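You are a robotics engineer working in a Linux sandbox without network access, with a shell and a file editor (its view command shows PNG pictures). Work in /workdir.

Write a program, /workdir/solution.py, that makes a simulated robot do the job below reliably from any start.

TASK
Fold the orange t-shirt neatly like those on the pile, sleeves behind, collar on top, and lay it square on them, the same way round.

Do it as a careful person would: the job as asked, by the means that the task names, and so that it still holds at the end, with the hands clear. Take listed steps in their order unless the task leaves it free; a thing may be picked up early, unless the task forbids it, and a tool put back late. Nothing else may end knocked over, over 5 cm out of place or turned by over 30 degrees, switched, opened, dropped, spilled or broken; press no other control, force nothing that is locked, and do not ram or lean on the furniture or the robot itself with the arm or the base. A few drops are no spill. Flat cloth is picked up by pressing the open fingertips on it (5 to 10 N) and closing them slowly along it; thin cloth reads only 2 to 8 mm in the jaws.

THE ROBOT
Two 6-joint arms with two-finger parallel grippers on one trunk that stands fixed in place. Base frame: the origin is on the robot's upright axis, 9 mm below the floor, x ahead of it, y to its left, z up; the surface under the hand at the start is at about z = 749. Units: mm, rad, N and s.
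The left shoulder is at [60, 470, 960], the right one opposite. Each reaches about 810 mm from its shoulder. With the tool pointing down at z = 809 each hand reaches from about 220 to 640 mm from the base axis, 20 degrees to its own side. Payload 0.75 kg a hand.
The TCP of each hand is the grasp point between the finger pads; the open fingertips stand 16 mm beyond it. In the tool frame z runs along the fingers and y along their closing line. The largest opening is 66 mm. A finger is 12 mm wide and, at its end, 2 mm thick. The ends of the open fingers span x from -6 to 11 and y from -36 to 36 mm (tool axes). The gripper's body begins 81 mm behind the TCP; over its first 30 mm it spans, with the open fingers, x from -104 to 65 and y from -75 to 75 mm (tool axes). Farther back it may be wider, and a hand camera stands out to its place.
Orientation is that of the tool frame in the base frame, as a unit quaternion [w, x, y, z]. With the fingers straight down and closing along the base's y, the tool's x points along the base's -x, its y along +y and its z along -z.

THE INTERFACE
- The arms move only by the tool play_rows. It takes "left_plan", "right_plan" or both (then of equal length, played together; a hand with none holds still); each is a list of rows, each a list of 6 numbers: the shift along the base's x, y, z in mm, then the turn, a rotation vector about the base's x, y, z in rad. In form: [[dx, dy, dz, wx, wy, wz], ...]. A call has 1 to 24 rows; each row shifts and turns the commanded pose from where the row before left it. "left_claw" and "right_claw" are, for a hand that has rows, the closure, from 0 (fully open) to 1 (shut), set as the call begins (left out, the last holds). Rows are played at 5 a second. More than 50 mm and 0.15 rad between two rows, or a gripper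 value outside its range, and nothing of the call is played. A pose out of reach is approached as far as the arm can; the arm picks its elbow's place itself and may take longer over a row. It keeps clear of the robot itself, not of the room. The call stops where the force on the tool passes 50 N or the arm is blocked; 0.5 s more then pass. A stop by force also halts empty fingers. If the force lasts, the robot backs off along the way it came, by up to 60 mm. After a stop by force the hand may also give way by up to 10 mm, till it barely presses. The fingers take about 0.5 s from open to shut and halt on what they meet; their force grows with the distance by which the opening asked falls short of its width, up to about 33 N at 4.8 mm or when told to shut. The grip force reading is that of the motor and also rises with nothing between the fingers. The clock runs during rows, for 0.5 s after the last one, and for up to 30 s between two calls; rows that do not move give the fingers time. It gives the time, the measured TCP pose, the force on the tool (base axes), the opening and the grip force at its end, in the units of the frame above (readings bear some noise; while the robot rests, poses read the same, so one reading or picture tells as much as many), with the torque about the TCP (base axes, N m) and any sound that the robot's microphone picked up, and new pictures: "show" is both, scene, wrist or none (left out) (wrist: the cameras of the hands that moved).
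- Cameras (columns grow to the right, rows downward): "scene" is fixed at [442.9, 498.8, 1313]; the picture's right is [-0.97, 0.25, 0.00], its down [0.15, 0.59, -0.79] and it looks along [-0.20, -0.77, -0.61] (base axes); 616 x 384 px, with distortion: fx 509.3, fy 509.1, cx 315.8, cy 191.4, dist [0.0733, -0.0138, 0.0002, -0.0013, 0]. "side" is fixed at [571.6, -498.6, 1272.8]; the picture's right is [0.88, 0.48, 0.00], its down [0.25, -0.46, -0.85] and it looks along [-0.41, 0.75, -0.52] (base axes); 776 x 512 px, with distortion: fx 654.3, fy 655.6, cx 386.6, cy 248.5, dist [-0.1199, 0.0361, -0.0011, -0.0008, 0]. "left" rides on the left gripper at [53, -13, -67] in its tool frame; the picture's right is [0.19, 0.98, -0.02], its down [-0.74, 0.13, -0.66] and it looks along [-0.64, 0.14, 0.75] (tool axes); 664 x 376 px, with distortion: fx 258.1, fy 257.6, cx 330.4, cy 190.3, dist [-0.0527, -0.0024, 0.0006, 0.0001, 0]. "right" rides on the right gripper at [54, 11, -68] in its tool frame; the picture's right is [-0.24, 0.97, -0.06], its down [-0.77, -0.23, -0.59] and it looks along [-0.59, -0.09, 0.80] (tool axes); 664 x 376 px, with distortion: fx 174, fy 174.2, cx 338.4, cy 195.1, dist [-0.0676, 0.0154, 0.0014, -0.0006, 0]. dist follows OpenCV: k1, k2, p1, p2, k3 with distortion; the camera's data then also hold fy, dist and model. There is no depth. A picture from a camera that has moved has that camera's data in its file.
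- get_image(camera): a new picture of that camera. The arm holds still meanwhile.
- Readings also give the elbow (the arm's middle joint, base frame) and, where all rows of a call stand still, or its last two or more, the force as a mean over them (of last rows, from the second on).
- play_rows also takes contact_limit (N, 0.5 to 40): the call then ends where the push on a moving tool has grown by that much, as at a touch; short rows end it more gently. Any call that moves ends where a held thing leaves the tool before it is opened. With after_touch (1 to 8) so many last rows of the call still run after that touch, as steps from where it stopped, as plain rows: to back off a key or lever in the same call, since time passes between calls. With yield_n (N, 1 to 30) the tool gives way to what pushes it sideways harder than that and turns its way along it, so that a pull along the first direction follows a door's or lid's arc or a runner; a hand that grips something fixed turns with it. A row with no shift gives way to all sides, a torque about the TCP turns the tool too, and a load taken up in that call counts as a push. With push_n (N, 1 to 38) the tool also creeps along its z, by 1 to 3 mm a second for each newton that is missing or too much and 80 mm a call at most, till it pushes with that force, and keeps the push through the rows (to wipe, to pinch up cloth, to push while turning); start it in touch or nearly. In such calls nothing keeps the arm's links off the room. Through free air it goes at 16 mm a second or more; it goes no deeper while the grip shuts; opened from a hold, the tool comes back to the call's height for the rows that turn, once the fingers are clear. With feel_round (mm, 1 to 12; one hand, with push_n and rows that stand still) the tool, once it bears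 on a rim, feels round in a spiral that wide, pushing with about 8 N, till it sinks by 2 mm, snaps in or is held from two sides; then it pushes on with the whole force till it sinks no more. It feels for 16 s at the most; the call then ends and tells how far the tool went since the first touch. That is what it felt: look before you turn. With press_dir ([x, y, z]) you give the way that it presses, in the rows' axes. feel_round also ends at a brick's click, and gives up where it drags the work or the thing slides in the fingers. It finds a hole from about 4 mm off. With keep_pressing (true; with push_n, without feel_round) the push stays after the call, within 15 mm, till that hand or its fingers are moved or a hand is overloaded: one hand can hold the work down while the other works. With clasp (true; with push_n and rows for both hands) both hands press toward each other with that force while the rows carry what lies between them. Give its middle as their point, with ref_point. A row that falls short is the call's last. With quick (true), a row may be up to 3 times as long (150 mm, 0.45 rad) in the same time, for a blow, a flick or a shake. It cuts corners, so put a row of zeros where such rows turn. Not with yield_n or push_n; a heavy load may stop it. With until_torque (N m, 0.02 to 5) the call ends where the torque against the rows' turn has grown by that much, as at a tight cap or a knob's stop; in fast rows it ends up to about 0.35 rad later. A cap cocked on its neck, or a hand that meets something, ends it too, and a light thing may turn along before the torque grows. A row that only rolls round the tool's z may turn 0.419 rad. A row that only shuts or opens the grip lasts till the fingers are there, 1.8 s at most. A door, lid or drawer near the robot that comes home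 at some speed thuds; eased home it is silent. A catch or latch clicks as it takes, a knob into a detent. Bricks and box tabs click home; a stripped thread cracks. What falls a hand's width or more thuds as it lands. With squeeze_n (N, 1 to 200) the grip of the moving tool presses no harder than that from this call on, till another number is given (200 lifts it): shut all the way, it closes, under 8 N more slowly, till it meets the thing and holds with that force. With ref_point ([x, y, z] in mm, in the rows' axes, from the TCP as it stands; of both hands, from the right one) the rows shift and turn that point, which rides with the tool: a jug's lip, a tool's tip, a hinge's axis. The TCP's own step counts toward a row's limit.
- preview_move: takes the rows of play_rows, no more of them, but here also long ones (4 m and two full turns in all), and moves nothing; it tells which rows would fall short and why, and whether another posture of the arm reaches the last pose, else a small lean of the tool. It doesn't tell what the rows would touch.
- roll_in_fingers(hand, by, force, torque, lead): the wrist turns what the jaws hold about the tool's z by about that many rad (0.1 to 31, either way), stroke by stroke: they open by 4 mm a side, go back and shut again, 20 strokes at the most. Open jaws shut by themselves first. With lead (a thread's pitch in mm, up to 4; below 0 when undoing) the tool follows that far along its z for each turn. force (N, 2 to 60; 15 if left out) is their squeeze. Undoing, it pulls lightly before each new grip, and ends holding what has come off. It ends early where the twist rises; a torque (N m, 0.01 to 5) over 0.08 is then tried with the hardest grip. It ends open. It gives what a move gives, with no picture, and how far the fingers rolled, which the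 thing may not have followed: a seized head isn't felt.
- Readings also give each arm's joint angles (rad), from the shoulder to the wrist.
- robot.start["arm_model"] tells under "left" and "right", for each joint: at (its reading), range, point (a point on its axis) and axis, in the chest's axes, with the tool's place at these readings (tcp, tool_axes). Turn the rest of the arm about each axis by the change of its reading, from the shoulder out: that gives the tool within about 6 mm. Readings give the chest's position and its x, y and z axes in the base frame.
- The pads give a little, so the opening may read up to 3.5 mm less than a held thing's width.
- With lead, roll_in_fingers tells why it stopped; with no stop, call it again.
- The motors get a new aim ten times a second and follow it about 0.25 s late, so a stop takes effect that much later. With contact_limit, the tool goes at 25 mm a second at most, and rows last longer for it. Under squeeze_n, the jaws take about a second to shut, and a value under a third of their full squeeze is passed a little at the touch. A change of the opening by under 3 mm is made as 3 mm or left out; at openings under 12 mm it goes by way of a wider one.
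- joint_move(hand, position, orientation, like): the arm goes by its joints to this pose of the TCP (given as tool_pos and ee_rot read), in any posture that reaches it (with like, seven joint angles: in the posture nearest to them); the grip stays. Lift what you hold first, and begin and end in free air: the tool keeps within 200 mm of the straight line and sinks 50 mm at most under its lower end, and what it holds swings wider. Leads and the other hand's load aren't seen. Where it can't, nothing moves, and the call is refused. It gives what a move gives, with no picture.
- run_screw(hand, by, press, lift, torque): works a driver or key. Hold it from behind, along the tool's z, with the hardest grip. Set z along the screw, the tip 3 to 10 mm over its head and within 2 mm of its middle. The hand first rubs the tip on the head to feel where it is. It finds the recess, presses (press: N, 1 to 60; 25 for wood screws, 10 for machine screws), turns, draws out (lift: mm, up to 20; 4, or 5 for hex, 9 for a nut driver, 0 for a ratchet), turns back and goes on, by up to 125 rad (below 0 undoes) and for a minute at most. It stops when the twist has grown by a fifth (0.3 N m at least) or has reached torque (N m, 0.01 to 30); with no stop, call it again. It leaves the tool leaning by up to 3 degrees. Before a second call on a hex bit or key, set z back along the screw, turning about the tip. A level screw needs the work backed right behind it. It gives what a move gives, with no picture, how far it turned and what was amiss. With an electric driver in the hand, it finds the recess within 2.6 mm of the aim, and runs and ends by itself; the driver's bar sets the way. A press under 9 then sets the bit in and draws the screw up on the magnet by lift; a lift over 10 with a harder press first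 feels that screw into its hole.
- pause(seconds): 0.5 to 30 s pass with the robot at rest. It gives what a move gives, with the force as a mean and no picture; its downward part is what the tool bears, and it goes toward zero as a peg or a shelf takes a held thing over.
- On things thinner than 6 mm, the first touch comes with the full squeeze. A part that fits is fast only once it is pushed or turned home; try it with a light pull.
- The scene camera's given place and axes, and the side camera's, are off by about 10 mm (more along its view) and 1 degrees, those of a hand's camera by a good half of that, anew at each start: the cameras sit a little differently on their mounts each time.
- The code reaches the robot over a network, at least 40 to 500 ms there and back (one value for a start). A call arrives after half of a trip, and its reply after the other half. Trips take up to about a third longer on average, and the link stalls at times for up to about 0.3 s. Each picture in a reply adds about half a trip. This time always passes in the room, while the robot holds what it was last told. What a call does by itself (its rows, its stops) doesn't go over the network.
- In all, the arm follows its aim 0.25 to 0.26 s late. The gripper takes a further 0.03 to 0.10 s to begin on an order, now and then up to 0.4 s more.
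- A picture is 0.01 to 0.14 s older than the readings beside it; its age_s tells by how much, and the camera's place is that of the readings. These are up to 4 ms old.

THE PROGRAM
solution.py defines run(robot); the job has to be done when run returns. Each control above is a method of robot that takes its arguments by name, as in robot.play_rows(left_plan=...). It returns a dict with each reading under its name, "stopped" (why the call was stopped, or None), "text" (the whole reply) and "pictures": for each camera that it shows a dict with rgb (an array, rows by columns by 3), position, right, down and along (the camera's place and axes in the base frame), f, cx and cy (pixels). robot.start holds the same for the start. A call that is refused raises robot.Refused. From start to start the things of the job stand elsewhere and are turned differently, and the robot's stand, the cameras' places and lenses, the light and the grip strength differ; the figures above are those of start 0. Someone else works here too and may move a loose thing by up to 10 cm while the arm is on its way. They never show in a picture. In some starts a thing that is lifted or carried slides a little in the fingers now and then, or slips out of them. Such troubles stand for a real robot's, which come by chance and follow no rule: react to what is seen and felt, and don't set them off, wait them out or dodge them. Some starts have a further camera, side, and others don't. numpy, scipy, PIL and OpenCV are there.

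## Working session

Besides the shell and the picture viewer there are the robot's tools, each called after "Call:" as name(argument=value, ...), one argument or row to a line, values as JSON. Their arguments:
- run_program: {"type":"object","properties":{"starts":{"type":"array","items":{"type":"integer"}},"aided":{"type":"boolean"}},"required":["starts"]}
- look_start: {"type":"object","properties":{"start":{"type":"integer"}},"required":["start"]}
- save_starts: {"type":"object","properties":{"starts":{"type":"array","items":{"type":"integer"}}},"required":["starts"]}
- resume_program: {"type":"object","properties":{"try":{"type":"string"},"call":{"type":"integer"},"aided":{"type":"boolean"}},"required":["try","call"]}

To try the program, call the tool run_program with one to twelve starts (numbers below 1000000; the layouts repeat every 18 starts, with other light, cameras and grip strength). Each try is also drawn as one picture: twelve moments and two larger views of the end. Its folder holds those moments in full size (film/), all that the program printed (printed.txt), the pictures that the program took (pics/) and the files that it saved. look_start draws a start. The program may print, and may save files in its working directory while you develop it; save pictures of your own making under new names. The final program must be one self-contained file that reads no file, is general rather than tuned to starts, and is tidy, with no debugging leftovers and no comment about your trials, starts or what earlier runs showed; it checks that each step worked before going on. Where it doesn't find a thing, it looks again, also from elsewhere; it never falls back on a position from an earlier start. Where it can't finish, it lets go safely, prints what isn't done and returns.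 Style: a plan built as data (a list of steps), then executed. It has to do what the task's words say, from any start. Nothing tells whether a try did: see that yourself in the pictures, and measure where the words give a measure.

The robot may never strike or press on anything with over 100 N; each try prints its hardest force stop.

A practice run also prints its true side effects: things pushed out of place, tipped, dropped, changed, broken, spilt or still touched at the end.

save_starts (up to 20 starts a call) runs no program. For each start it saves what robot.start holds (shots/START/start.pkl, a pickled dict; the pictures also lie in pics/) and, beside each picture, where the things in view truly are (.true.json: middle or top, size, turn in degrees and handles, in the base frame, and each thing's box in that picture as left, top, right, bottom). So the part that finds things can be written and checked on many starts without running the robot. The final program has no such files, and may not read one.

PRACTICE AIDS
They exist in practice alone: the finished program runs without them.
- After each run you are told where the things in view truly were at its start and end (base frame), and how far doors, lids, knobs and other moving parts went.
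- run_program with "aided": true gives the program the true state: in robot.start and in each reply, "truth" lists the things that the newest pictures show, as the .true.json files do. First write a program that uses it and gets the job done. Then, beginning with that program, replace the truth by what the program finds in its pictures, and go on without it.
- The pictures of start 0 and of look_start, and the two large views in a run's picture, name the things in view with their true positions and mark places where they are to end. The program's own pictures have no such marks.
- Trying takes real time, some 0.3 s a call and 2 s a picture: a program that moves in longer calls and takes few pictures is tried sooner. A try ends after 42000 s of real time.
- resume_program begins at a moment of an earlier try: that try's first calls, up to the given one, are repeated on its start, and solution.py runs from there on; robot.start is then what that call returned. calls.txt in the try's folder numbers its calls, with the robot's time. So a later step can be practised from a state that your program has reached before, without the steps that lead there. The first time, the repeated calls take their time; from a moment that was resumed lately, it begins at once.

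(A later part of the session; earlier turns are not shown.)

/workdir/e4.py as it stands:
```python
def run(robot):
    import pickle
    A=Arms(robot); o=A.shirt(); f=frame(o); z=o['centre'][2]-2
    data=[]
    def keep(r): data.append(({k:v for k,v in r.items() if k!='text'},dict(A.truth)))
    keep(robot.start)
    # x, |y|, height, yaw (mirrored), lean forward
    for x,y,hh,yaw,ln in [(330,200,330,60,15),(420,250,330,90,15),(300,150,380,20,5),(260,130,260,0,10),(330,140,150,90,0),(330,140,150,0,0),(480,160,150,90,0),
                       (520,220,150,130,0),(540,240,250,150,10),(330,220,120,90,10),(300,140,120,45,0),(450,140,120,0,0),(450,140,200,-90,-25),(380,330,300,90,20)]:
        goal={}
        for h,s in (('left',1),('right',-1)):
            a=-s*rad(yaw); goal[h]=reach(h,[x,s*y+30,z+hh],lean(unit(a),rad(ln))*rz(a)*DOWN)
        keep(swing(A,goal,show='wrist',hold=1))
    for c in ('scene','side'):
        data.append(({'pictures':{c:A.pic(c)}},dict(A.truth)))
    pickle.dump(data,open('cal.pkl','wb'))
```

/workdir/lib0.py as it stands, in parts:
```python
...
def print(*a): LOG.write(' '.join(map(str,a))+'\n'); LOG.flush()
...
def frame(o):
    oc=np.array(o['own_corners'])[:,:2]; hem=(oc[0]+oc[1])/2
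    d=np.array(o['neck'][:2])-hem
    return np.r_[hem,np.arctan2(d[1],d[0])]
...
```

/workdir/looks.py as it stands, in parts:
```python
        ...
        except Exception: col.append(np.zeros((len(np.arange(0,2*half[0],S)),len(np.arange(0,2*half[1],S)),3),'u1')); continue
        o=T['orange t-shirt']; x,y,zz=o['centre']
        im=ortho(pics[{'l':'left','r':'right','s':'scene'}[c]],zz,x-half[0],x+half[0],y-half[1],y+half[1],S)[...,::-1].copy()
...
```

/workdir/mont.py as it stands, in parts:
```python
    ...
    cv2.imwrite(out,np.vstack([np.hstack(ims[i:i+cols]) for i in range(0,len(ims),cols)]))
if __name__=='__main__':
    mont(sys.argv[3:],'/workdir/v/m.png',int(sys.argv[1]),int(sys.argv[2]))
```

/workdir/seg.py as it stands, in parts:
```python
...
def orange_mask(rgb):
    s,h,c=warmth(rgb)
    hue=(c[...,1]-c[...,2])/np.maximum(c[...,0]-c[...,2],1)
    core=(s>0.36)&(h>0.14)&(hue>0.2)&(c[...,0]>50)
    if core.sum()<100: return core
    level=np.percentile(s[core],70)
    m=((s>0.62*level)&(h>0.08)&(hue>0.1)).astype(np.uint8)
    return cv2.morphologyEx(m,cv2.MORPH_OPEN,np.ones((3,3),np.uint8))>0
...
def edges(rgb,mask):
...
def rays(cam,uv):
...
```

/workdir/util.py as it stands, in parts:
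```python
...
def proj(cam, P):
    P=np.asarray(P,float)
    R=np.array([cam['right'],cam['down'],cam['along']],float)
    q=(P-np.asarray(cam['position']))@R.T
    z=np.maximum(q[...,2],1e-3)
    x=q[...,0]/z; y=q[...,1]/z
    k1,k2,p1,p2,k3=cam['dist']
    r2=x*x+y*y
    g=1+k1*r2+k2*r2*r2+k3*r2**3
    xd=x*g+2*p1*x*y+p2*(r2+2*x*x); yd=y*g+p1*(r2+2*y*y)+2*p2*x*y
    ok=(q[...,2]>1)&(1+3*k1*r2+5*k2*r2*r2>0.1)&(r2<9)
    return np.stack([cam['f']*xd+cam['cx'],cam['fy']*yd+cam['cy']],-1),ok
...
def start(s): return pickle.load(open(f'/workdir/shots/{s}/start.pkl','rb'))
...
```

View /workdir/v/m.png

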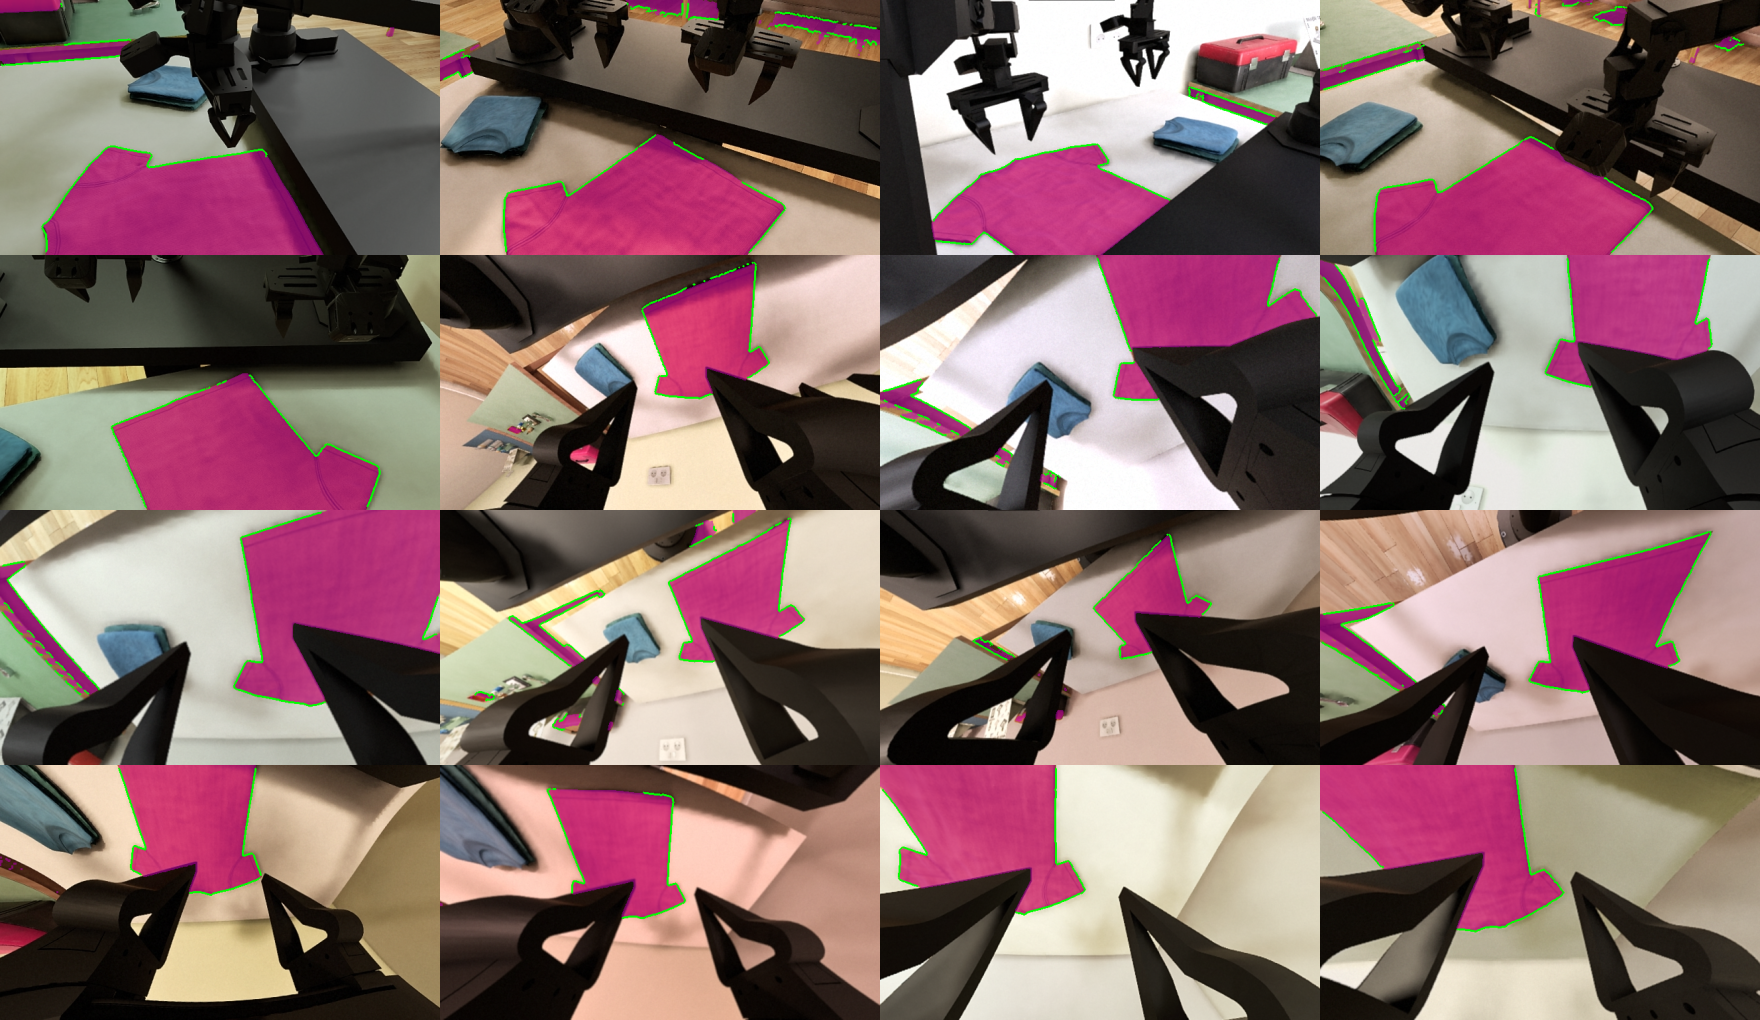

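```bash
cd /workdir && cat > cal.py <<'EOF'
from util import *; from seg import *
from scipy.optimize import least_squares
from scipy.spatial.transform import Rotation as Rot
def unit(a): return np.array([np.cos(a),np.sin(a)])
def frame(o):
    oc=np.array(o['own_corners'])[:,:2]; hem=(oc[0]+oc[1])/2
    d=np.array(o['neck'][:2])-hem; w=oc[2]-oc[3]+oc[1]-oc[0]; d=d+[w[1],-w[0]]
    return np.r_[hem,np.arctan2(d[1],d[0])]
def full(H): return np.vstack([H,H[-2:0:-1]*[1,-1]])
def nearest(poly,q):
    a=poly; e=np.roll(poly,-1,0)-a; L=(e*e).sum(1)
    t=np.clip(((q[:,None]-a)*e).sum(2)/L,0,1); d=q[:,None]-a-t[...,None]*e
    i=(d*d).sum(2).argmin(1); k=np.arange(len(q)); n=np.c_[-e[:,1],e[:,0]]/np.sqrt(L)[:,None]
    dd=d[k,i]
    return np.linalg.norm(dd,axis=1)*np.sign((dd*n[i]).sum(1)),n[i]
def onplane(C,R,r,z):
    d=r@R; t=(z-C[2])/np.minimum(d[:,2],-1e-3); return C[:2]+d[:,:2]*t[:,None]
def obs(p,z,c):
    m=orange_mask(p['rgb']); lab,n=ndimage.label(m); R=np.array([p['right'],p['down'],p['along']]); C=np.array(p['position'])
    keep=np.zeros_like(m)
    for i in range(1,n+1):
        yx=np.argwhere(lab==i)
        if len(yx)<150: continue
        r,_=rays(p,yx[::20,::-1].astype(float))
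        if len(r) and np.median(np.linalg.norm(onplane(C,R,r,z)-c,axis=1))<330: keep|=lab==i
    r,_=rays(p,edges(p['rgb'],keep)[::3]); d=r@R
    r=r[d[:,2]/np.linalg.norm(d,axis=1)<-0.3]
    return C,R,r
if __name__=='__main__':
    H=np.array([(0,0),(0,166.5),(130,166.5),(255,166),(245,200),(346,252.5),(405,135),(432,70),(445,55),(436,28),(434,0)],float)
    D=[]
    for d in sorted(glob.glob('runs/005_*')):
        data=pickle.load(open(d+'/cal.pkl','rb')); o=data[0][1]['orange t-shirt']; f=frame(o); z=o['centre'][2]
        for i,(r,_) in enumerate(data):
            for c,p in r['pictures'].items():
                C,R,ry=obs(p,z,o['centre'][:2])
                if len(ry)>40: D.append(dict(s=int(d.split('start')[1]),i=i,c=c,C=C,R=R,r=ry,f=f,z=z,x=np.zeros(6),foc=p['f'],rd={k:v for k,v in r.items() if k.startswith(c+'_')}))
    def loc(e,x):
        C=e['C']+x[:3]; R=e['R']@Rot.from_rotvec(x[3:]/57.3).as_matrix().T; f=e['f']
        w=onplane(C,R,e['r'],e['z']); q=(w-f[:2])@np.array([unit(f[2]),unit(f[2]+np.pi/2)]).T
        return q,np.hypot(np.linalg.norm(w-C[:2],axis=1),C[2]-e['z'])/300
    for it in range(3):
        for e in D:
            def res(x):
                q,w=loc(e,x); return np.r_[nearest(full(H),q)[0]/w,x[:3]/30,x[3:]/10]
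            s=least_squares(res,e['x'],loss='soft_l1',f_scale=2,max_nfev=25); e['x']=s.x; e['rms']=np.median(abs(s.fun))
            e['sd']=np.sqrt(np.diag(np.linalg.inv(s.jac.T@s.jac)))*3
        Q=np.vstack([loc(e,e['x'])[0] for e in D if e['rms']<2.5])[::3]
        free=[(2,1),(3,0),(3,1),(4,0),(4,1),(6,0),(7,0),(7,1),(8,0),(8,1),(9,0),(0,0)]
        def mk(y):
            G=H.copy()
            for (a,b),v in zip(free,y): G[a,b]+=v
            return G
        H=mk(least_squares(lambda y:nearest(full(mk(y)),Q)[0],np.zeros(len(free)),loss='soft_l1').x); print(H.round(1).tolist(),np.median([e['rms'] for e in D]))
    pickle.dump((H,D),open('cal_fit.pkl','wb'))
    im=np.full((1000,1100,3),255,'u1')
    for u,v in Q: cv2.circle(im,(int(550-2*v),int(950-2*u)),0,(0,0,0))
    cv2.polylines(im,[np.array([(550-2*v,950-2*u) for u,v in full(H)]).astype(int)],True,(0,0,255)); cv2.imwrite('v/m.png',im)
    np.set_printoptions(suppress=True,precision=1,linewidth=200)
    for c in ('left','right'):
        for i in range(15):
            X=np.array([e['x'] for e in D if e['c']==c and e['i']==i and e['rms']<1.5 and e['sd'][3:].max()<1.2])
            if len(X): print(c,i,len(X),'mean',X.mean(0),'sd',X.std(0))
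EOF
time python3 cal.py
```

```text
[[-0.4, 0.0], [0.0, 166.5], [130.0, 165.8], [260.6, 164.6], [245.6, 205.2], [346.0, 252.5], [406.6, 135.0], [433.4, 64.0], [444.2, 50.2], [434.3, 28.0], [434.0, 0.0]] 0.7554900327190915
[[-0.6, 0.0], [0.0, 166.5], [130.0, 165.3], [261.0, 164.4], [246.1, 206.4], [346.0, 252.5], [407.3, 135.0], [433.4, 63.7], [444.0, 50.3], [434.0, 28.0], [434.0, 0.0]] 0.527491646069429
[[-0.7, 0.0], [0.0, 166.5], [130.0, 165.0], [261.3, 164.4], [246.3, 206.5], [346.0, 252.5], [407.6, 135.0], [433.6, 63.6], [444.2, 50.4], [434.1, 28.0], [434.0, 0.0]] 0.5045170205054232
left 0 8 mean [10.9 -3.3  0.   0.   1.8 -0.1] sd [3.2 6.6 3.3 2.3 1.9 2.2]
left 1 7 mean [ 6.8 -1.4 -1.4 -0.5  1.3 -0.1] sd [5.4 1.6 4.2 2.1 2.  1.8]
left 2 7 mean [ 3.1 -2.3 -4.9 -0.9  1.   0.2] sd [7.  4.4 3.7 2.3 1.7 1.7]
left 3 8 mean [ 8.7 -2.1  0.5  0.1  1.3 -0.6] sd [5.5 5.1 3.4 1.9 2.2 2.3]
left 4 8 mean [ 7.5 -1.7  1.1  0.3  1.3 -0. ] sd [5.3 6.7 4.  1.7 2.3 2.4]
left 5 8 mean [-0.2 -4.9 -1.5 -0.2  1.   0.5] sd [9.5 5.9 5.9 1.9 1.7 2.5]
left 6 8 mean [ 6.5 -1.6  0.2 -0.   1.3 -0. ] sd [5.6 5.2 3.5 1.8 2.2 2.5]
left 7 8 mean [ 1.8 -5.7 -5.  -0.4  1.2  0.3] sd [6.3 8.8 7.7 2.8 1.9 2. ]
left 8 8 mean [-1.5 -1.4 -7.3 -1.   1.2 -0.1] sd [5.1 5.  5.3 2.1 1.3 2.1]
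left 9 8 mean [-1.8  1.5 -9.7 -1.3  1.2 -0.4] sd [5.  7.  5.2 2.4 1.2 1.9]
left 10 8 mean [ 4.4 -4.4 -0.7 -0.4  1.1 -0.4] sd [5.6 2.4 5.4 1.7 1.5 2.7]
left 11 8 mean [ 5.9 -3.3  0.4 -0.   1.2 -0.1] sd [5.3 3.7 3.6 1.8 1.8 2.7]
left 12 8 mean [ 8.5 -1.7 -1.  -0.1  1.7  0. ] sd [3.9 6.2 3.8 1.9 2.1 2.4]
left 13 7 mean [ 9.5  7.1 -5.7 -1.2  1.9  0.1] sd [5.  6.3 4.2 2.7 2.1 1.8]
left 14 8 mean [ 4.8 -4.1 -4.3 -1.1  0.6 -0.7] sd [5.8 2.2 5.  2.2 1.7 1.8]
right 0 7 mean [ 4.1  2.1 -4.6  1.7  0.5  0.3] sd [5.5 5.7 7.2 1.5 1.6 2. ]
right 1 8 mean [ 2.7  5.2 -4.3  2.1  0.5 -0.1] sd [4.2 4.5 6.6 1.3 1.6 2.5]
right 2 8 mean [ 3.2  6.5 -4.7  2.   0.3 -0. ] sd [3.5 4.4 7.9 1.2 1.8 2.5]
right 3 8 mean [ 4.   0.5 -4.8  2.   0.6  0.2] sd [4.8 5.5 7.3 1.3 1.5 2.5]
right 4 8 mean [ 5.3  2.2 -1.7  1.6  1.  -0.3] sd [7.5 5.2 9.1 1.3 1.8 2.6]
right 5 8 mean [ 4.1  6.1 -5.1  1.8  1.  -0.5] sd [5.5 4.5 7.4 1.3 1.7 2.7]
right 6 7 mean [ 5.   4.  -2.4  1.4  0.7 -0.2] sd [4.  6.5 8.  1.4 1.3 2. ]
right 7 8 mean [ 1.9  7.2 -6.7  1.9  0.6 -0.3] sd [5.  4.1 7.3 1.2 1.8 2.6]
right 8 7 mean [ 1.1  9.8 -6.4  1.6  0.4  0.2] sd [4.9 4.7 8.6 1.3 1.8 2.8]
right 9 8 mean [-2.7  6.6 -8.1  1.8 -0.   0.2] sd [6.7 5.6 8.9 1.3 1.8 2.4]
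right 10 8 mean [ 4.3  9.2 -5.   1.6  0.3 -0.6] sd [5.8 4.3 7.8 1.1 1.8 3. ]
right 11 8 mean [ 3.2  5.2 -2.8  1.6  0.6 -0.7] sd [4.1 5.2 7.9 1.4 1.5 2.6]
right 12 3 mean [ 5.3 -1.1 -7.7  2.1  0.4  2.4] sd [2.3 3.8 8.7 2.1 0.7 1.3]
right 13 5 mean [-2.3  6.1 -5.1  0.6 -0.5  0.3] sd [ 5.5  2.6 10.4  0.8  1.8  2. ]
right 14 8 mean [ 3.9  7.5 -3.   1.8 -0.1 -0.2] sd [3.8 4.8 8.8 1.1 1.9 2.4]
real	0m40.378s
user	0m42.877s
sys	0m0.457s
```

```bash
cd /workdir && cat > cal2.py <<'EOF'
from cal import *
np.set_printoptions(suppress=True,precision=1,linewidth=220)
H,D=pickle.load(open('cal_fit.pkl','rb')); P=full(H)
def Rq(q): return Rot.from_quat([q[1],q[2],q[3],q[0]])
def chain(m,q):
    pts=np.array(m['point'])+[0,0,960]; ax=np.array(m['axis']); tcp=np.array(m['tcp'])+[0,0,960]
    for j in range(7):
        R=Rot.from_rotvec(ax[j]*(q[j]-m['at'][j])); p=pts[j].copy()
        pts[j+1:]=(pts[j+1:]-p)@R.as_matrix().T+p; ax[j+1:]=ax[j+1:]@R.as_matrix().T; tcp=R.apply(tcp-p)+p
    k=[0,1,3,4,5,6]; return pts[k],ax[k],tcp
if __name__=='__main__':
  for s in (0,2,3,4,5,9,14,15):
    am=start(s)['arm_model']
    for c in ('left','right'):
        E=[e for e in D if e['s']==s and e['c']==c and e['rms']<1.5]
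        for e in E:
            e['ch']=chain(am[c],e['rd'][c+'_joint angles']); e['T']=Rq(e['rd'][c+'_ee_rot']).as_matrix(); e['r']=e['r'][::2]
        def pose(e,y,mode):
            pts,ax,tcp=e['ch']; 
            if mode=='const': w=y[:3]; dC=y[3:6]+np.cross(w/57.3,e['C']-tcp)
            else:
                dq=y[:6].copy()
                if mode!='off':
                    tq=lambda j,p: np.cross(p-pts[j],[0,0,-1])@ax[j]/300
                    com=(pts[4]+tcp)/2
                    dq[1]+=y[12]*(tq(1,com)*.5+tq(1,pts[2])*.5); dq[2]+=y[13]*tq(2,com); dq[4]+=y[14]*tq(4,com)*3; dq[3]+=y[14]*tq(3,com)*3
                w=dq@ax; dC=dq/57.3@np.cross(ax,e['C']-pts)
                if mode=='base': dC=dC+y[15:18]
            e['dt']=dC+np.cross(w/57.3,tcp-e['C'])
            return e['C']+dC+e['T']@y[6:9],e['R']@Rot.from_rotvec((w+e['T']@y[9:12])/57.3).as_matrix().T
        out=''
        for mode in ('const','off','grav','base'):
            sig=np.r_[[3]*3,[3 if mode!='const' else 8]*3,[4]*3,[.5]*3,[1]*3,[20]*3]
            def res(y):
                o=[]
                for e in E:
                    C,R=pose(e,y,mode); f=e['f']; w=onplane(C,R,e['r'],e['z']); q=(w-f[:2])@np.array([unit(f[2]),unit(f[2]+np.pi/2)]).T
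                    o.append(nearest(P,q)[0]*300/np.hypot(np.linalg.norm(w-C[:2],axis=1),C[2]-e['z']))
                return np.r_[np.concatenate(o),y/sig*2]
            r=least_squares(res,np.zeros(18),loss='soft_l1',f_scale=3,max_nfev=15); res(r.x)
            out+=' %s %.2f'%(mode,np.median(abs(r.fun)))
        dt=np.array([e['dt'] for e in E])
        print(s,c[0],out,'q',r.x[:6],'cam',r.x[6:12],'g',r.x[12:15],'b',r.x[15:],'tcp',dt.mean(0),dt.std(0))
EOF
time python3 cal2.py
```

```text
0 l  const 0.93 off 0.89 grav 0.87 base 0.84 q [ 0.2 -1.   0.6  0.1  0.3 -3.2] cam [-5.6 -9.9 -0.5  0.1 -0.5  0.2] g [ 0.8 -0.3  1.1] b [ 3.9 -4.5 -2.2] tcp [ 0.8 -4.1 -2.1] [0.4 0.8 1. ]
0 r  const 1.16 off 0.86 grav 0.87 base 0.84 q [-0.1 -1.2  0.6  1.5 -0.7  1.5] cam [-6.6  2.5  8.3  0.2 -0.3  0. ] g [0.7 0.2 0.4] b [3.9 2.5 1.1] tcp [1.  4.3 1.4] [0.9 0.8 1. ]
2 l  const 1.74 off 1.24 grav 0.98 base 0.95 q [-0.  -1.7  0.2  0.6 -1.7 -1.5] cam [-3.1 -0.4  0.4  0.3 -0.5  0.1] g [ 1.1 -0.   1.2] b [-4.1 -2.8  0.5] tcp [-1.1 -6.3  5. ] [1.6 1.5 1.4]
2 r  const 2.08 off 1.09 grav 0.90 base 0.81 q [ 0.4 -1.7  1.1 -0.9 -3.7  1.7] cam [ 1.  -0.5  4.5 -0.2 -0.2  0.1] g [ 0.9 -0.2  0.9] b [-7.1  6.9  2.3] tcp [-1.2 12.   3.6] [1.6 2.2 1.4]
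3 l  const 2.21 off 0.89 grav 0.84 base 0.79 q [ 1.2  0.3 -0.3 -3.2  0.4  2.4] cam [-3.1  6.   3.7  0.4 -0.2 -0.1] g [0.3 0.3 0.5] b [ 6.  -2.4  4.2] tcp [ 5.4 -0.1 -0.7] [1.8 1.  1.9]
3 r  const 1.70 off 0.89 grav 0.88 base 0.71 q [-0.6 -0.5 -0.3  2.8  1.3  4.3] cam [-1.3 -1.  -5.3 -0.3 -0.5  0.1] g [0.5 0.  0.8] b [7.9 2.7 1.9] tcp [2.1 3.7 4. ] [0.9 1.3 1.4]
4 l  const 1.99 off 1.15 grav 1.06 base 1.08 q [-1.2 -0.5 -0.6  3.4 -0.2 -0.5] cam [-1.7  1.9  8.2  0.5  0.9  0.1] g [0.6 0.5 0.5] b [-1.2 -1.8  0.7] tcp [-1.1 -4.1  1.2] [1.9 1.  2. ]
4 r  const 1.45 off 0.97 grav 0.91 base 0.72 q [-0.3 -1.7  0.4  1.9  0.9 -0.3] cam [ 0.9 -0.   0.3 -0.3 -0.4 -0. ] g [ 0.9 -0.2  1.2] b [ 6.3  3.8 -1.5] tcp [0.8 4.  4.1] [1.1 1.4 1. ]
5 l  const 2.05 off 1.34 grav 1.35 base 1.02 q [-0.3 -2.4  1.3  1.6  2.6 -1.6] cam [-8.5  2.7  1.2 -0.2 -0.  -0. ] g [ 1.3 -0.8  0.8] b [12.4 -2.4 -8.5] tcp [ 1.4  1.7 -1.5] [1.5 3.  0.8]
5 r  const 1.09 off 0.96 grav 0.94 base 0.87 q [ 0.4 -0.9  0.4 -0.7  0.6 -1.1] cam [-3.4 -5.9 20.1 -0.4 -0.1 -0. ] g [ 0.6 -0.1  0.9] b [4.6 4.6 1. ] tcp [1.3 2.6 0.6] [0.6 0.8 0.8]
9 l  const 2.38 off 1.22 grav 1.15 base 0.82 q [ 0.2 -0.  -0.   0.1  3.1  2.8] cam [-2.1 -5.1 -1.1 -0.2  0.5  0. ] g [ 0.4 -0.2  0.8] b [12.1 -0.6  3. ] tcp [3.3 3.5 1.1] [1.2 2.  1. ]
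9 r  const 1.77 off 1.16 grav 0.83 base 0.70 q [ 0.2 -0.2 -0.8  1.5 -2.8 -1.6] cam [-9.  -0.7  4.8 -0.4 -0.3 -0.1] g [0.4 0.3 0.6] b [-6.1 -0.6  0.5] tcp [-2.  11.5  2.5] [2.9 1.6 1.7]
14 l  const 2.77 off 0.97 grav 0.99 base 0.96 q [-1.3 -1.2  0.6  4.3  1.4  0.4] cam [-5.8  3.6  3.6 -0.4  0.2 -0.1] g [ 0.8 -0.2  0.1] b [ 6.8 -0.8 -5.3] tcp [-0.8 -0.5 -2.6] [1.5 2.4 2.1]
14 r  const 1.97 off 0.86 grav 0.82 base 0.77 q [-0.3 -1.4  1.6  2.2  0.1  0.8] cam [-2.8 -3.1  1.4  0.3  0.1  0. ] g [ 0.4 -0.5 -0.5] b [ 6.4  1.2 -5.7] tcp [-0.3  1.6 -2.7] [0.7 2.  1. ]
15 l  const 0.88 off 0.75 grav 0.76 base 0.73 q [ 0.1  1.2 -0.5 -0.5 -0.2 -2.7] cam [-0.1 -5.7  3.5 -0.5 -0.5  0.2] g [-0.2  0.3  0.5] b [-0.6 -1.5  7.2] tcp [ 1.5 -2.1  1.3] [0.9 1.  0.8]
15 r  const 1.81 off 0.74 grav 0.66 base 0.64 q [-0.5 -1.3  0.5  2.4 -0.5 -4.7] cam [-2.8 -3.9 10.9 -0.5 -0.2  0. ] g [ 0.6 -0.5  0.7] b [-1.   3.2 -1.7] tcp [-2.5  7.   3.8] [1.6 0.7 1.3]
real	1m6.147s
user	2m0.326s
sys	0m0.124s
```

```bash
cd /workdir && mkdir -p src && cat > src/a_geom.py <<'EOF'
"""Folds the orange t-shirt like those on the pile and lays it square on them."""
from collections import namedtuple

import cv2
import numpy as np
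from scipy import ndimage
from scipy.optimize import least_squares
from scipy.spatial.transform import Rotation as Rot

HANDS = ("left", "right")
SIDE = {"left": 1, "right": -1}
TIP = 16.0                  # fingertips beyond the TCP, mm
JAW = 66.0                  # largest opening, mm
DEG = np.pi / 180
UP = np.array([0.0, 0.0, 1.0])
DOWN = Rot.from_matrix(np.diag([-1.0, 1.0, -1.0]))

Pose = namedtuple("Pose", "tip rot")        # fingertips' middle and tool axes


class Failed(Exception):
    """A step did not work."""


# ---------------------------------------------------------------- geometry

def unit(angle):
    return np.array([np.cos(angle), np.sin(angle)])


def wrap(angle):
    return (angle + np.pi) % (2 * np.pi) - np.pi


def heading(v):
    return np.arctan2(v[1], v[0])


def normed(v):
    return v / (np.linalg.norm(v) + 1e-9)


def yawed(angle):
    """Fingers straight down, the hand's camera looking toward this heading."""
    return Rot.from_rotvec(angle * UP) * DOWN


def lean(direction, angle):
    """The turn that swings downward fingers toward a level direction."""
    return Rot.from_rotvec(angle * normed(np.array([direction[1], -direction[0], 0.0])))


class Frame:
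    """A frame in the table's plane: u runs along its heading, v to the left of it."""

    def __init__(self, origin, angle):
        self.origin, self.angle = np.array(origin, float), angle
        self.axes = np.array([unit(angle), unit(angle + np.pi / 2)])

    def at(self, u, v):
        return self.origin + np.array([u, v]) @ self.axes

    def local(self, points):
        return (np.asarray(points) - self.origin) @ self.axes.T


def outline_distance(polygon, points):
    """Signed distance of points from a clockwise polygon, positive outside."""
    edge = np.roll(polygon, -1, 0) - polygon
    rel = points[:, None] - polygon
    along = np.clip((rel * edge).sum(2) / (edge * edge).sum(1), 0, 1)
    gap = rel - along[..., None] * edge
    k = (gap * gap).sum(2).argmin(1)
    gap, edge = gap[np.arange(len(points)), k], edge[k]
    return np.linalg.norm(gap, axis=1) * np.sign(edge[:, 0] * gap[:, 1] - edge[:, 1] * gap[:, 0])


# ---------------------------------------------------------------- arms

class Arm:
    """One arm's reach, and how far its readings and its camera are off."""

    # Joint zeros (deg), sag at shoulder and wrist (deg), shift of the tool (mm),
    # shift (mm) and turn (deg) of the camera on its bracket.
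    SPREAD = np.array([0.7, 0.7, 0.7, 2.5, 2.5, 2.5, 0.4, 0.4, 4, 4, 4, 6, 6, 8, 0.35, 0.35, 0.35])

    def __init__(self, start, hand):
        model = start["arm_model"][hand]
        joints = np.array(model["point"]) + start["chest position"]
        self.shoulder = joints[1]
        self.upper = np.linalg.norm(joints[3] - joints[1])
        self.fore = np.linalg.norm(joints[5] - joints[3])
        self.hand = np.linalg.norm(np.array(model["tcp"]) - model["point"][5]) + TIP
        self.home = self.joint_effects(read_pose(start, hand))
        self.errors = np.zeros(len(self.SPREAD))

    def wrist(self, pose):
        """The wrist's place, from the shoulder."""
        return pose.tip - self.hand * pose.rot.apply(UP) - self.shoulder

    def upper_arm_slope(self, wrist):
        span = np.linalg.norm(wrist)
        cosine = (self.upper ** 2 + span ** 2 - self.fore ** 2) / (2 * self.upper * span)
        return np.arcsin(wrist[2] / span) + np.arccos(np.clip(cosine, -1, 1))

    def reaches(self, pose):
        wrist = self.wrist(pose)
        return (np.linalg.norm(wrist) < 0.96 * (self.upper + self.fore)
                and self.upper_arm_slope(wrist) > 12 * DEG)

    def within_reach(self, pose, level_jaws=False):
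        """The pose, leaned no more than the reach needs; with level_jaws, about the closing line."""
        away = self.wrist(pose)
        axis = lean(away, 1).as_rotvec()
        if level_jaws:
            closing = pose.rot.apply([0, 1, 0])
            axis = closing * np.sign(closing @ axis)
        for angle in np.arange(0, 40 if level_jaws else 70) * DEG:
            leaned = Pose(pose.tip, Rot.from_rotvec(angle * axis) * pose.rot)
            if self.reaches(leaned):
                return leaned
        return self.within_reach(leaned) if level_jaws else leaned

    def joint_effects(self, pose):
        """The tool's turn and shift for a degree of each joint zero and of each sag."""
        wrist, tool = self.wrist(pose), pose.rot.apply(UP)
        out, slope = normed(wrist * [1, 1, 0]), self.upper_arm_slope(wrist)
        elbow = self.upper * (np.cos(slope) * out + np.sin(slope) * UP)
        fore, pitch = normed(wrist - elbow), np.cross(UP, out)
        axes = np.array([UP, pitch, pitch, fore, normed(np.cross(fore, tool)), tool,
                         pitch * (wrist @ out - 450) / 400, np.cross(UP, tool)])
        pivots = np.array([0 * UP, 0 * UP, elbow, wrist, wrist, wrist, 0 * UP, wrist])
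        return axes * DEG, np.cross(axes, pose.tip - self.shoulder - pivots) * DEG

    def offset(self, effects):
        """The turn and the shift that lead from the read pose to the true one."""
        joints = self.errors[:8] + [0, 0, 0, 0, 0, 0, 0.6, 0.7]
        return (Rot.from_rotvec(joints @ effects[0]),
                joints @ (effects[1] - self.home[1]) + self.errors[8:11])

    def true_pose(self, read):
        turn, shift = self.offset(self.joint_effects(read))
        return Pose(read.tip + shift, turn * read.rot)

    def as_read(self, true):
        turn, shift = self.offset(self.joint_effects(true))
        return Pose(true.tip - shift, turn.inv() * true.rot)


def read_pose(reply, hand):
    w, x, y, z = reply[hand + "_ee_rot"]
    rot = Rot.from_quat([x, y, z, w])
    return Pose(np.array(reply[hand + "_tool_pos"]) + TIP * rot.apply(UP), rot)


EOF
cat > src/b_vision.py <<'EOF'
# ---------------------------------------------------------------- pictures

def orange_mask(rgb):
    r, g, b = cv2.split(cv2.GaussianBlur(rgb.astype(np.float32), (0, 0), 1.0))
    warm, red = (r - b) / (r + b + 16), (r - g) / (r + g + 16)
    hue = (g - b) / np.maximum(r - b, 1)
    core = (warm > 0.36) & (red > 0.14) & (hue > 0.2) & (r > 50)
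    if core.sum() < 100:
        return core
    mask = (warm > 0.62 * np.percentile(warm[core], 70)) & (red > 0.08) & (hue > 0.1)
    return ndimage.binary_opening(mask, np.ones((3, 3)))


class View:
    """One picture, with what is needed to lay its pixels out on a level plane."""

    def __init__(self, name, picture, arm=None, read=None):
        self.name, self.picture, self.rgb = name, picture, picture["rgb"]
        self.arm, self.read = arm, read
        self.place = np.array(picture["position"], float)
        self.axes = np.array([picture["right"], picture["down"], picture["along"]], float)
        self.effects = arm.joint_effects(read) if arm else None
        self.errors = np.zeros(6)       # this picture's own shift (mm) and turn (deg)

    def camera(self):
        """The camera's corrected place and axes."""
        place, turn = self.place + self.errors[:3], Rot.from_rotvec(self.errors[3:] * DEG)
        if self.arm:
            tool_turn, shift = self.arm.offset(self.effects)
            bracket = self.read.rot.apply(self.arm.errors[11:].reshape(2, 3))
            place = self.read.tip + shift + tool_turn.apply(place + bracket[0] - self.read.tip)
            turn = turn * tool_turn * Rot.from_rotvec(bracket[1] * DEG)
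        return place, turn.apply(self.axes)

    def distort(self, x, y):
        """Pixels of rays (x, y, 1), and the lens' stretch there."""
        p = self.picture
        k1, k2, p1, p2, k3 = p.get("dist", np.zeros(5))
        r2 = x * x + y * y
        gain = 1 + r2 * (k1 + r2 * (k2 + r2 * k3))
        col = p["cx"] + p["f"] * (x * gain + 2 * p1 * x * y + p2 * (r2 + 2 * x * x))
        row = p["cy"] + p.get("fy", p["f"]) * (y * gain + 2 * p2 * x * y + p1 * (r2 + 2 * y * y))
        return np.stack([col, row], -1), 1 + r2 * (3 * k1 + r2 * (5 * k2 + 7 * r2 * k3))

    def rays(self, pixels):
        """Rays through pixels in the camera's axes, without those beyond the lens' range."""
        ray = np.zeros((len(pixels), 2))
        for _ in range(40):
            seen, stretch = self.distort(*ray.T)
            ray += (pixels - seen) / (self.picture["f"] * np.maximum(stretch, 1)[:, None])
            ray = np.clip(ray, -5, 5)
        return np.c_[ray, np.ones(len(ray))][np.linalg.norm(pixels - seen, axis=1) < 0.3]

    def on_plane(self, rays, z):
        """Where rays meet the plane at height z, and how far from the camera that is."""
        place, axes = self.camera()
        way = rays @ axes
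        way = way * ((z - place[2]) / np.minimum(way[:, 2], -1e-3))[:, None]
        return place[:2] + way[:, :2], np.linalg.norm(way, axis=1)

    def pixels(self, points):
        """The pixels of points, and which of them the picture covers."""
        place, axes = self.camera()
        x, y, depth = np.moveaxis((points - place) @ axes.T, -1, 0)
        x, y = x / np.maximum(depth, 1), y / np.maximum(depth, 1)
        pixels, stretch = self.distort(x, y)
        inside = ((pixels > 1) & (pixels < np.array(self.rgb.shape[1::-1]) - 2)).all(-1)
        return pixels, inside & (depth > 1) & (stretch > 0.2) & (x * x + y * y < 6)

    def blobs_near(self, mask, z, centre, radius):
        """The parts of a mask that lie near a place on the plane."""
        labels, count = ndimage.label(mask)
        kept = np.zeros_like(mask)
        for label in np.flatnonzero(np.bincount(labels.ravel())[1:] > 150) + 1:
            rays = self.rays(np.argwhere(labels == label)[::25, ::-1])
            places = self.on_plane(rays, z)[0]
            if len(rays) and np.median(np.linalg.norm(places - centre, axis=1)) < radius:
                kept |= labels == label
        return kept

    def edge_rays(self, mask, every=3):
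        """Rays through the mask's outline where it borders on the pale table."""
        contours = cv2.findContours(mask.astype(np.uint8), cv2.RETR_EXTERNAL, cv2.CHAIN_APPROX_NONE)[0]
        contours = [c[:, 0].astype(float) for c in contours if len(c) > 40]
        if not contours:
            return np.zeros((0, 3))
        points, tangents = (np.vstack([ndimage.gaussian_filter1d(c, width, 0, order, mode="wrap")
                                       for c in contours])[::every] for width, order in ((1, 0), (2.5, 1)))
        normals = tangents[:, ::-1] * [-1, 1] / (np.linalg.norm(tangents, axis=1)[:, None] + 1e-9)
        steps = np.arange(-4, 5.1, 0.5)
        across = (points[:, None] + steps[:, None] * normals[:, None]).astype(np.float32)
        colours = cv2.remap(cv2.GaussianBlur(self.rgb.astype(np.float32), (0, 0), 0.7),
                            across, None, cv2.INTER_LINEAR)
        inner, outer = colours[:, :2].mean(1), colours[:, -2:].mean(1)
        pale = (outer > inner * [0.5, 0.9, 1.4] + [0, 0, 6]).all(1)
        rise = (colours[..., 2] - inner[:, 2:]) / np.maximum(outer - inner, 1)[:, 2:]
        shift = steps[-1] + 0.25 - 0.5 * np.clip((rise - 0.2) / 0.4, 0, 1).sum(1)
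        rays = self.rays((points + shift[:, None] * normals)[pale])
        return rays[rays @ self.axes[:, 2] < -0.3 * np.linalg.norm(rays, axis=1)]


# ---------------------------------------------------------------- the flat shirt

# Half the cut of a t-shirt as (u from the hem, v from the middle), mm; it is scaled to what is seen.
CUT = {"hem": (0, 166.5), "armpit": (261, 164.4), "cuff": (246, 206.5), "sleeve": (346, 252.5),
       "shoulder": (407.5, 135), "yoke": (433.5, 63.5), "collar": (444, 50.5), "nape": (434, 28)}


def shirt_outline(scale):
    half = np.array(list(CUT.values())) * scale
    return np.vstack([half, half[::-1] * [1, -1]])


def place_outline(points, polygon, angles):
    """The frame in which a polygon best matches edge points, and the mean miss in mm."""
    points = points[::max(1, len(points) // 250)]

    def misses(x):
        return outline_distance(polygon, Frame(x[:2], x[2] * DEG).local(points))

    middle, half = np.median(points, axis=0), polygon[:, 0].max() / 2
    best = min((least_squares(misses, np.r_[middle - half * unit(a), a / DEG], loss="soft_l1",
                              f_scale=8, max_nfev=40) for a in angles), key=lambda fit: fit.cost)
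    return Frame(best.x[:2], wrap(best.x[2] * DEG)), np.abs(best.fun).mean()


def calibrate(arms, sightings, frame, z):
    """Fits the shirt's place, height and size together with the arms' and cameras' errors.

    sightings pairs each view with the rays through the flat shirt's outline in it."""
    shirt = np.zeros(6)
    start = np.r_[frame.origin, frame.angle, z, 1, 1]
    everything = range(len(sightings))
    blocks = [(shirt, np.array([50, 50, 0.2, 30, 0.03, 0.02]), everything)]
    blocks += [(arm.errors, Arm.SPREAD, [k for k in everything if sightings[k][0].arm is arm])
               for arm in arms]
    blocks += [(view.errors, np.repeat([0.5, 0.1] if view.arm else [10, 0.8], 3), [k])
               for k, (view, _) in enumerate(sightings)]
    unknowns = [(values, i, spread[i], seen_in) for values, spread, seen_in in blocks
                for i in range(len(values))]
    first = np.cumsum([0] + [len(rays) for _, rays in sightings])

    def current():
        x, y, angle, height, size, breadth = start + shirt
        return Frame((x, y), angle), height, size * np.array([1, breadth])

    def misses(k):
        place, height, scale = current()
        points, distance = sightings[k][0].on_plane(sightings[k][1], height)
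        return outline_distance(shirt_outline(scale), place.local(points)) * 300 / distance

    for tolerance in (30, 20, 12, 8, 5, 3, 2, 2):
        miss = np.concatenate([misses(k) for k in everything])
        slopes = np.zeros((len(miss), len(unknowns)))
        for column, (values, i, spread, seen_in) in enumerate(unknowns):
            values[i] += 1e-3 * spread
            for k in seen_in:
                rows = slice(first[k], first[k + 1])
                slopes[rows, column] = (misses(k) - miss[rows]) / 1e-3
            values[i] -= 1e-3 * spread
        weighted = slopes.T / (1.5 * (tolerance ** 2 + miss ** 2))
        prior = np.array([values[i] / spread for values, i, spread, _ in unknowns])
        step = np.linalg.solve(weighted @ slopes + np.eye(len(unknowns)), weighted @ miss + prior)
        for (values, i, spread, _), change in zip(unknowns, step):
            values[i] -= change * spread
    return (*current(), [np.median(np.abs(misses(k))) for k in everything])


EOF
cat > t_cal.py <<'EOF'
import pickle,glob,time,sys
exec(open('src/a_geom.py').read()+open('src/b_vision.py').read())
np.set_printoptions(suppress=True,precision=1,linewidth=220)
use=eval(sys.argv[1]); ims=[]
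for d in sorted(glob.glob('runs/005_*')):
    data=pickle.load(open(d+'/cal.pkl','rb')); st=data[0][0]; o=data[0][1]['orange t-shirt']
    arms={h:Arm(st,h) for h in HANDS}; t0=time.time()
    def sight(i):
        r=data[i][0]; out=[]
        for c,p in r['pictures'].items():
            v=View(c,p,arms[c],read_pose(r,c)) if c in arms else View(c,p)
            ry=v.edge_rays(v.blobs_near(orange_mask(v.rgb),742,(460,60),380),6)
            if len(ry)>20: out.append((v,ry))
        return out
    S=sum([sight(i) for i in use],[])
    f,m=place_outline(np.vstack([v.on_plane(r,742)[0] for v,r in S]),shirt_outline(1),np.arange(0,360,45)*DEG)
    f,z,sc,mm=calibrate(arms.values(),S,f,742); t=time.time()-t0
    T=sum([sight(i) for i in range(15) if i not in use],[])
    e=[np.median(abs(outline_distance(shirt_outline(sc),f.local(v.on_plane(r,z)[0])))) for v,r in T]
    oc=np.array(o['own_corners'])[:,:2]
    print(d[9:],'%.1fs'%t,'hem',f.origin-(oc[0]+oc[1])/2,'z %.1f'%(z-o['centre'][2]),(sc-1)*100,'fit %.1f %.1f'%(np.mean(mm),max(mm)),'test',np.mean(e or [0]).round(1),np.max(e or [0]).round(1),[a.errors[11:14] for a in arms.values()])
    for v,_ in S[:4]:
        if v.arm:
            tp=v.arm.true_pose(v.read); im=v.rgb[...,::-1].copy(); im=(255*(im/255)**0.6).astype('u1')
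            px=v.pixels(tp.tip+tp.rot.apply([[x,y,0] for x in(-4,4) for y in (-33,33)]))[0]
            for q in px: cv2.circle(im,tuple(q.round().astype(int).tolist()),2,(0,255,0),-1)
            c=px.mean(0).astype(int); ims.append(im[c[1]-60:c[1]+60,c[0]-125:c[0]+125])
cv2.imwrite('v/m.png',cv2.resize(np.vstack([np.hstack(ims[i:i+4]) for i in range(0,16,4)]),None,fx=1.5,fy=1.5))
EOF
python3 t_cal.py "range(15)"; python3 t_cal.py "[0,1,3,4,8,12,14]"
```

```text
start0 3.6s hem [-2.5 -0.2] z 2.5 [1.5 0.6] fit 0.7 1.5 test 0.0 0 [array([-5.7, -9.7, -2.8]), array([-5.8,  2.8,  4.9])]
start14 3.6s hem [ 1.5 -0.1] z 2.2 [0.7 0.1] fit 0.7 1.4 test 0.0 0 [array([-4.5,  3.2,  3.3]), array([-2.2, -2.8,  4.2])]
start15 4.0s hem [ 1.1 -2.5] z -0.4 [-0.1 -0.5] fit 0.5 0.9 test 0.0 0 [array([-0.4, -5.7,  2.6]), array([-2.6, -4. , 11.1])]
start2 2.9s hem [-1.5 -2.8] z -2.3 [1.5 0.4] fit 0.6 1.1 test 0.0 0 [array([-2.4, -1.2, -3.3]), array([1.8, 0.3, 1.1])]
start3 2.5s hem [-6.5 -4.4] z 0.1 [0.9 0.2] fit 0.5 0.9 test 0.0 0 [array([-2. ,  6. ,  2.6]), array([-1.3, -0.2, -8.4])]
start4 2.0s hem [-2.2  2.2] z 1.1 [1.2 0.1] fit 0.7 1.1 test 0.0 0 [array([-1. ,  0.8,  6.1]), array([ 1.3,  0.7, -4.4])]
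start5 2.0s hem [-1.4 -2. ] z 4.4 [ 0.9 -0. ] fit 0.7 1.6 test 0.0 0 [array([-7.9,  2.5, -0.3]), array([-2.7, -5.6, 15.5])]
start9 2.0s hem [ 0.6 -7.3] z 0.2 [0.3 0.2] fit 0.6 1.6 test 0.0 0 [array([-1. , -5.2, -3.3]), array([-9. , -0.4,  3.8])]
start0 1.1s hem [-2.9 -0.4] z 5.0 [1.9 0.9] fit 0.6 1.3 test 1.7 2.6 [array([ -6.3, -10. ,  -6.6]), array([-5.9,  2.1,  1.2])]
start14 1.1s hem [ 1.8 -0.1] z 3.5 [0.8 0.4] fit 0.6 1.8 test 1.9 3.6 [array([-5.7,  4. ,  1.6]), array([-2.3, -3.3,  0.4])]
start15 1.1s hem [ 1.2 -2.3] z 0.8 [ 0.2 -0.1] fit 0.5 0.9 test 1.4 2.7 [array([ 0. , -5.8,  1.1]), array([-3.3, -3.6,  7.6])]
start2 1.1s hem [-1.4 -3. ] z 0.7 [1.5 0.7] fit 0.5 1.0 test 1.4 2.3 [array([-3.3, -1.1, -7. ]), array([ 1.7, -0.4, -1.7])]
start3 1.0s hem [-6.5 -4. ] z -0.3 [1.1 0.6] fit 0.5 1.1 test 1.2 1.9 [array([-2.3,  5.2,  1.4]), array([-1. , -0.3, -8.9])]
start4 1.0s hem [-1.3  2.3] z 4.2 [1.1 0.1] fit 0.6 1.1 test 1.6 3.8 [array([-1.2,  0.9,  3.4]), array([-0.1,  1.5, -8.2])]
start5 1.0s hem [-1.8 -1.7] z 8.9 [1.1 0.2] fit 0.6 1.6 test 1.7 3.3 [array([-7.7,  2.8, -5.6]), array([-3.8, -5.6,  9.1])]
start9 1.0s hem [ 0.6 -6.8] z 2.5 [0.6 0.3] fit 0.5 1.2 test 1.5 5.8 [array([-1.3, -4.9, -6.3]), array([-9.9, -0.2,  1.9])]
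```

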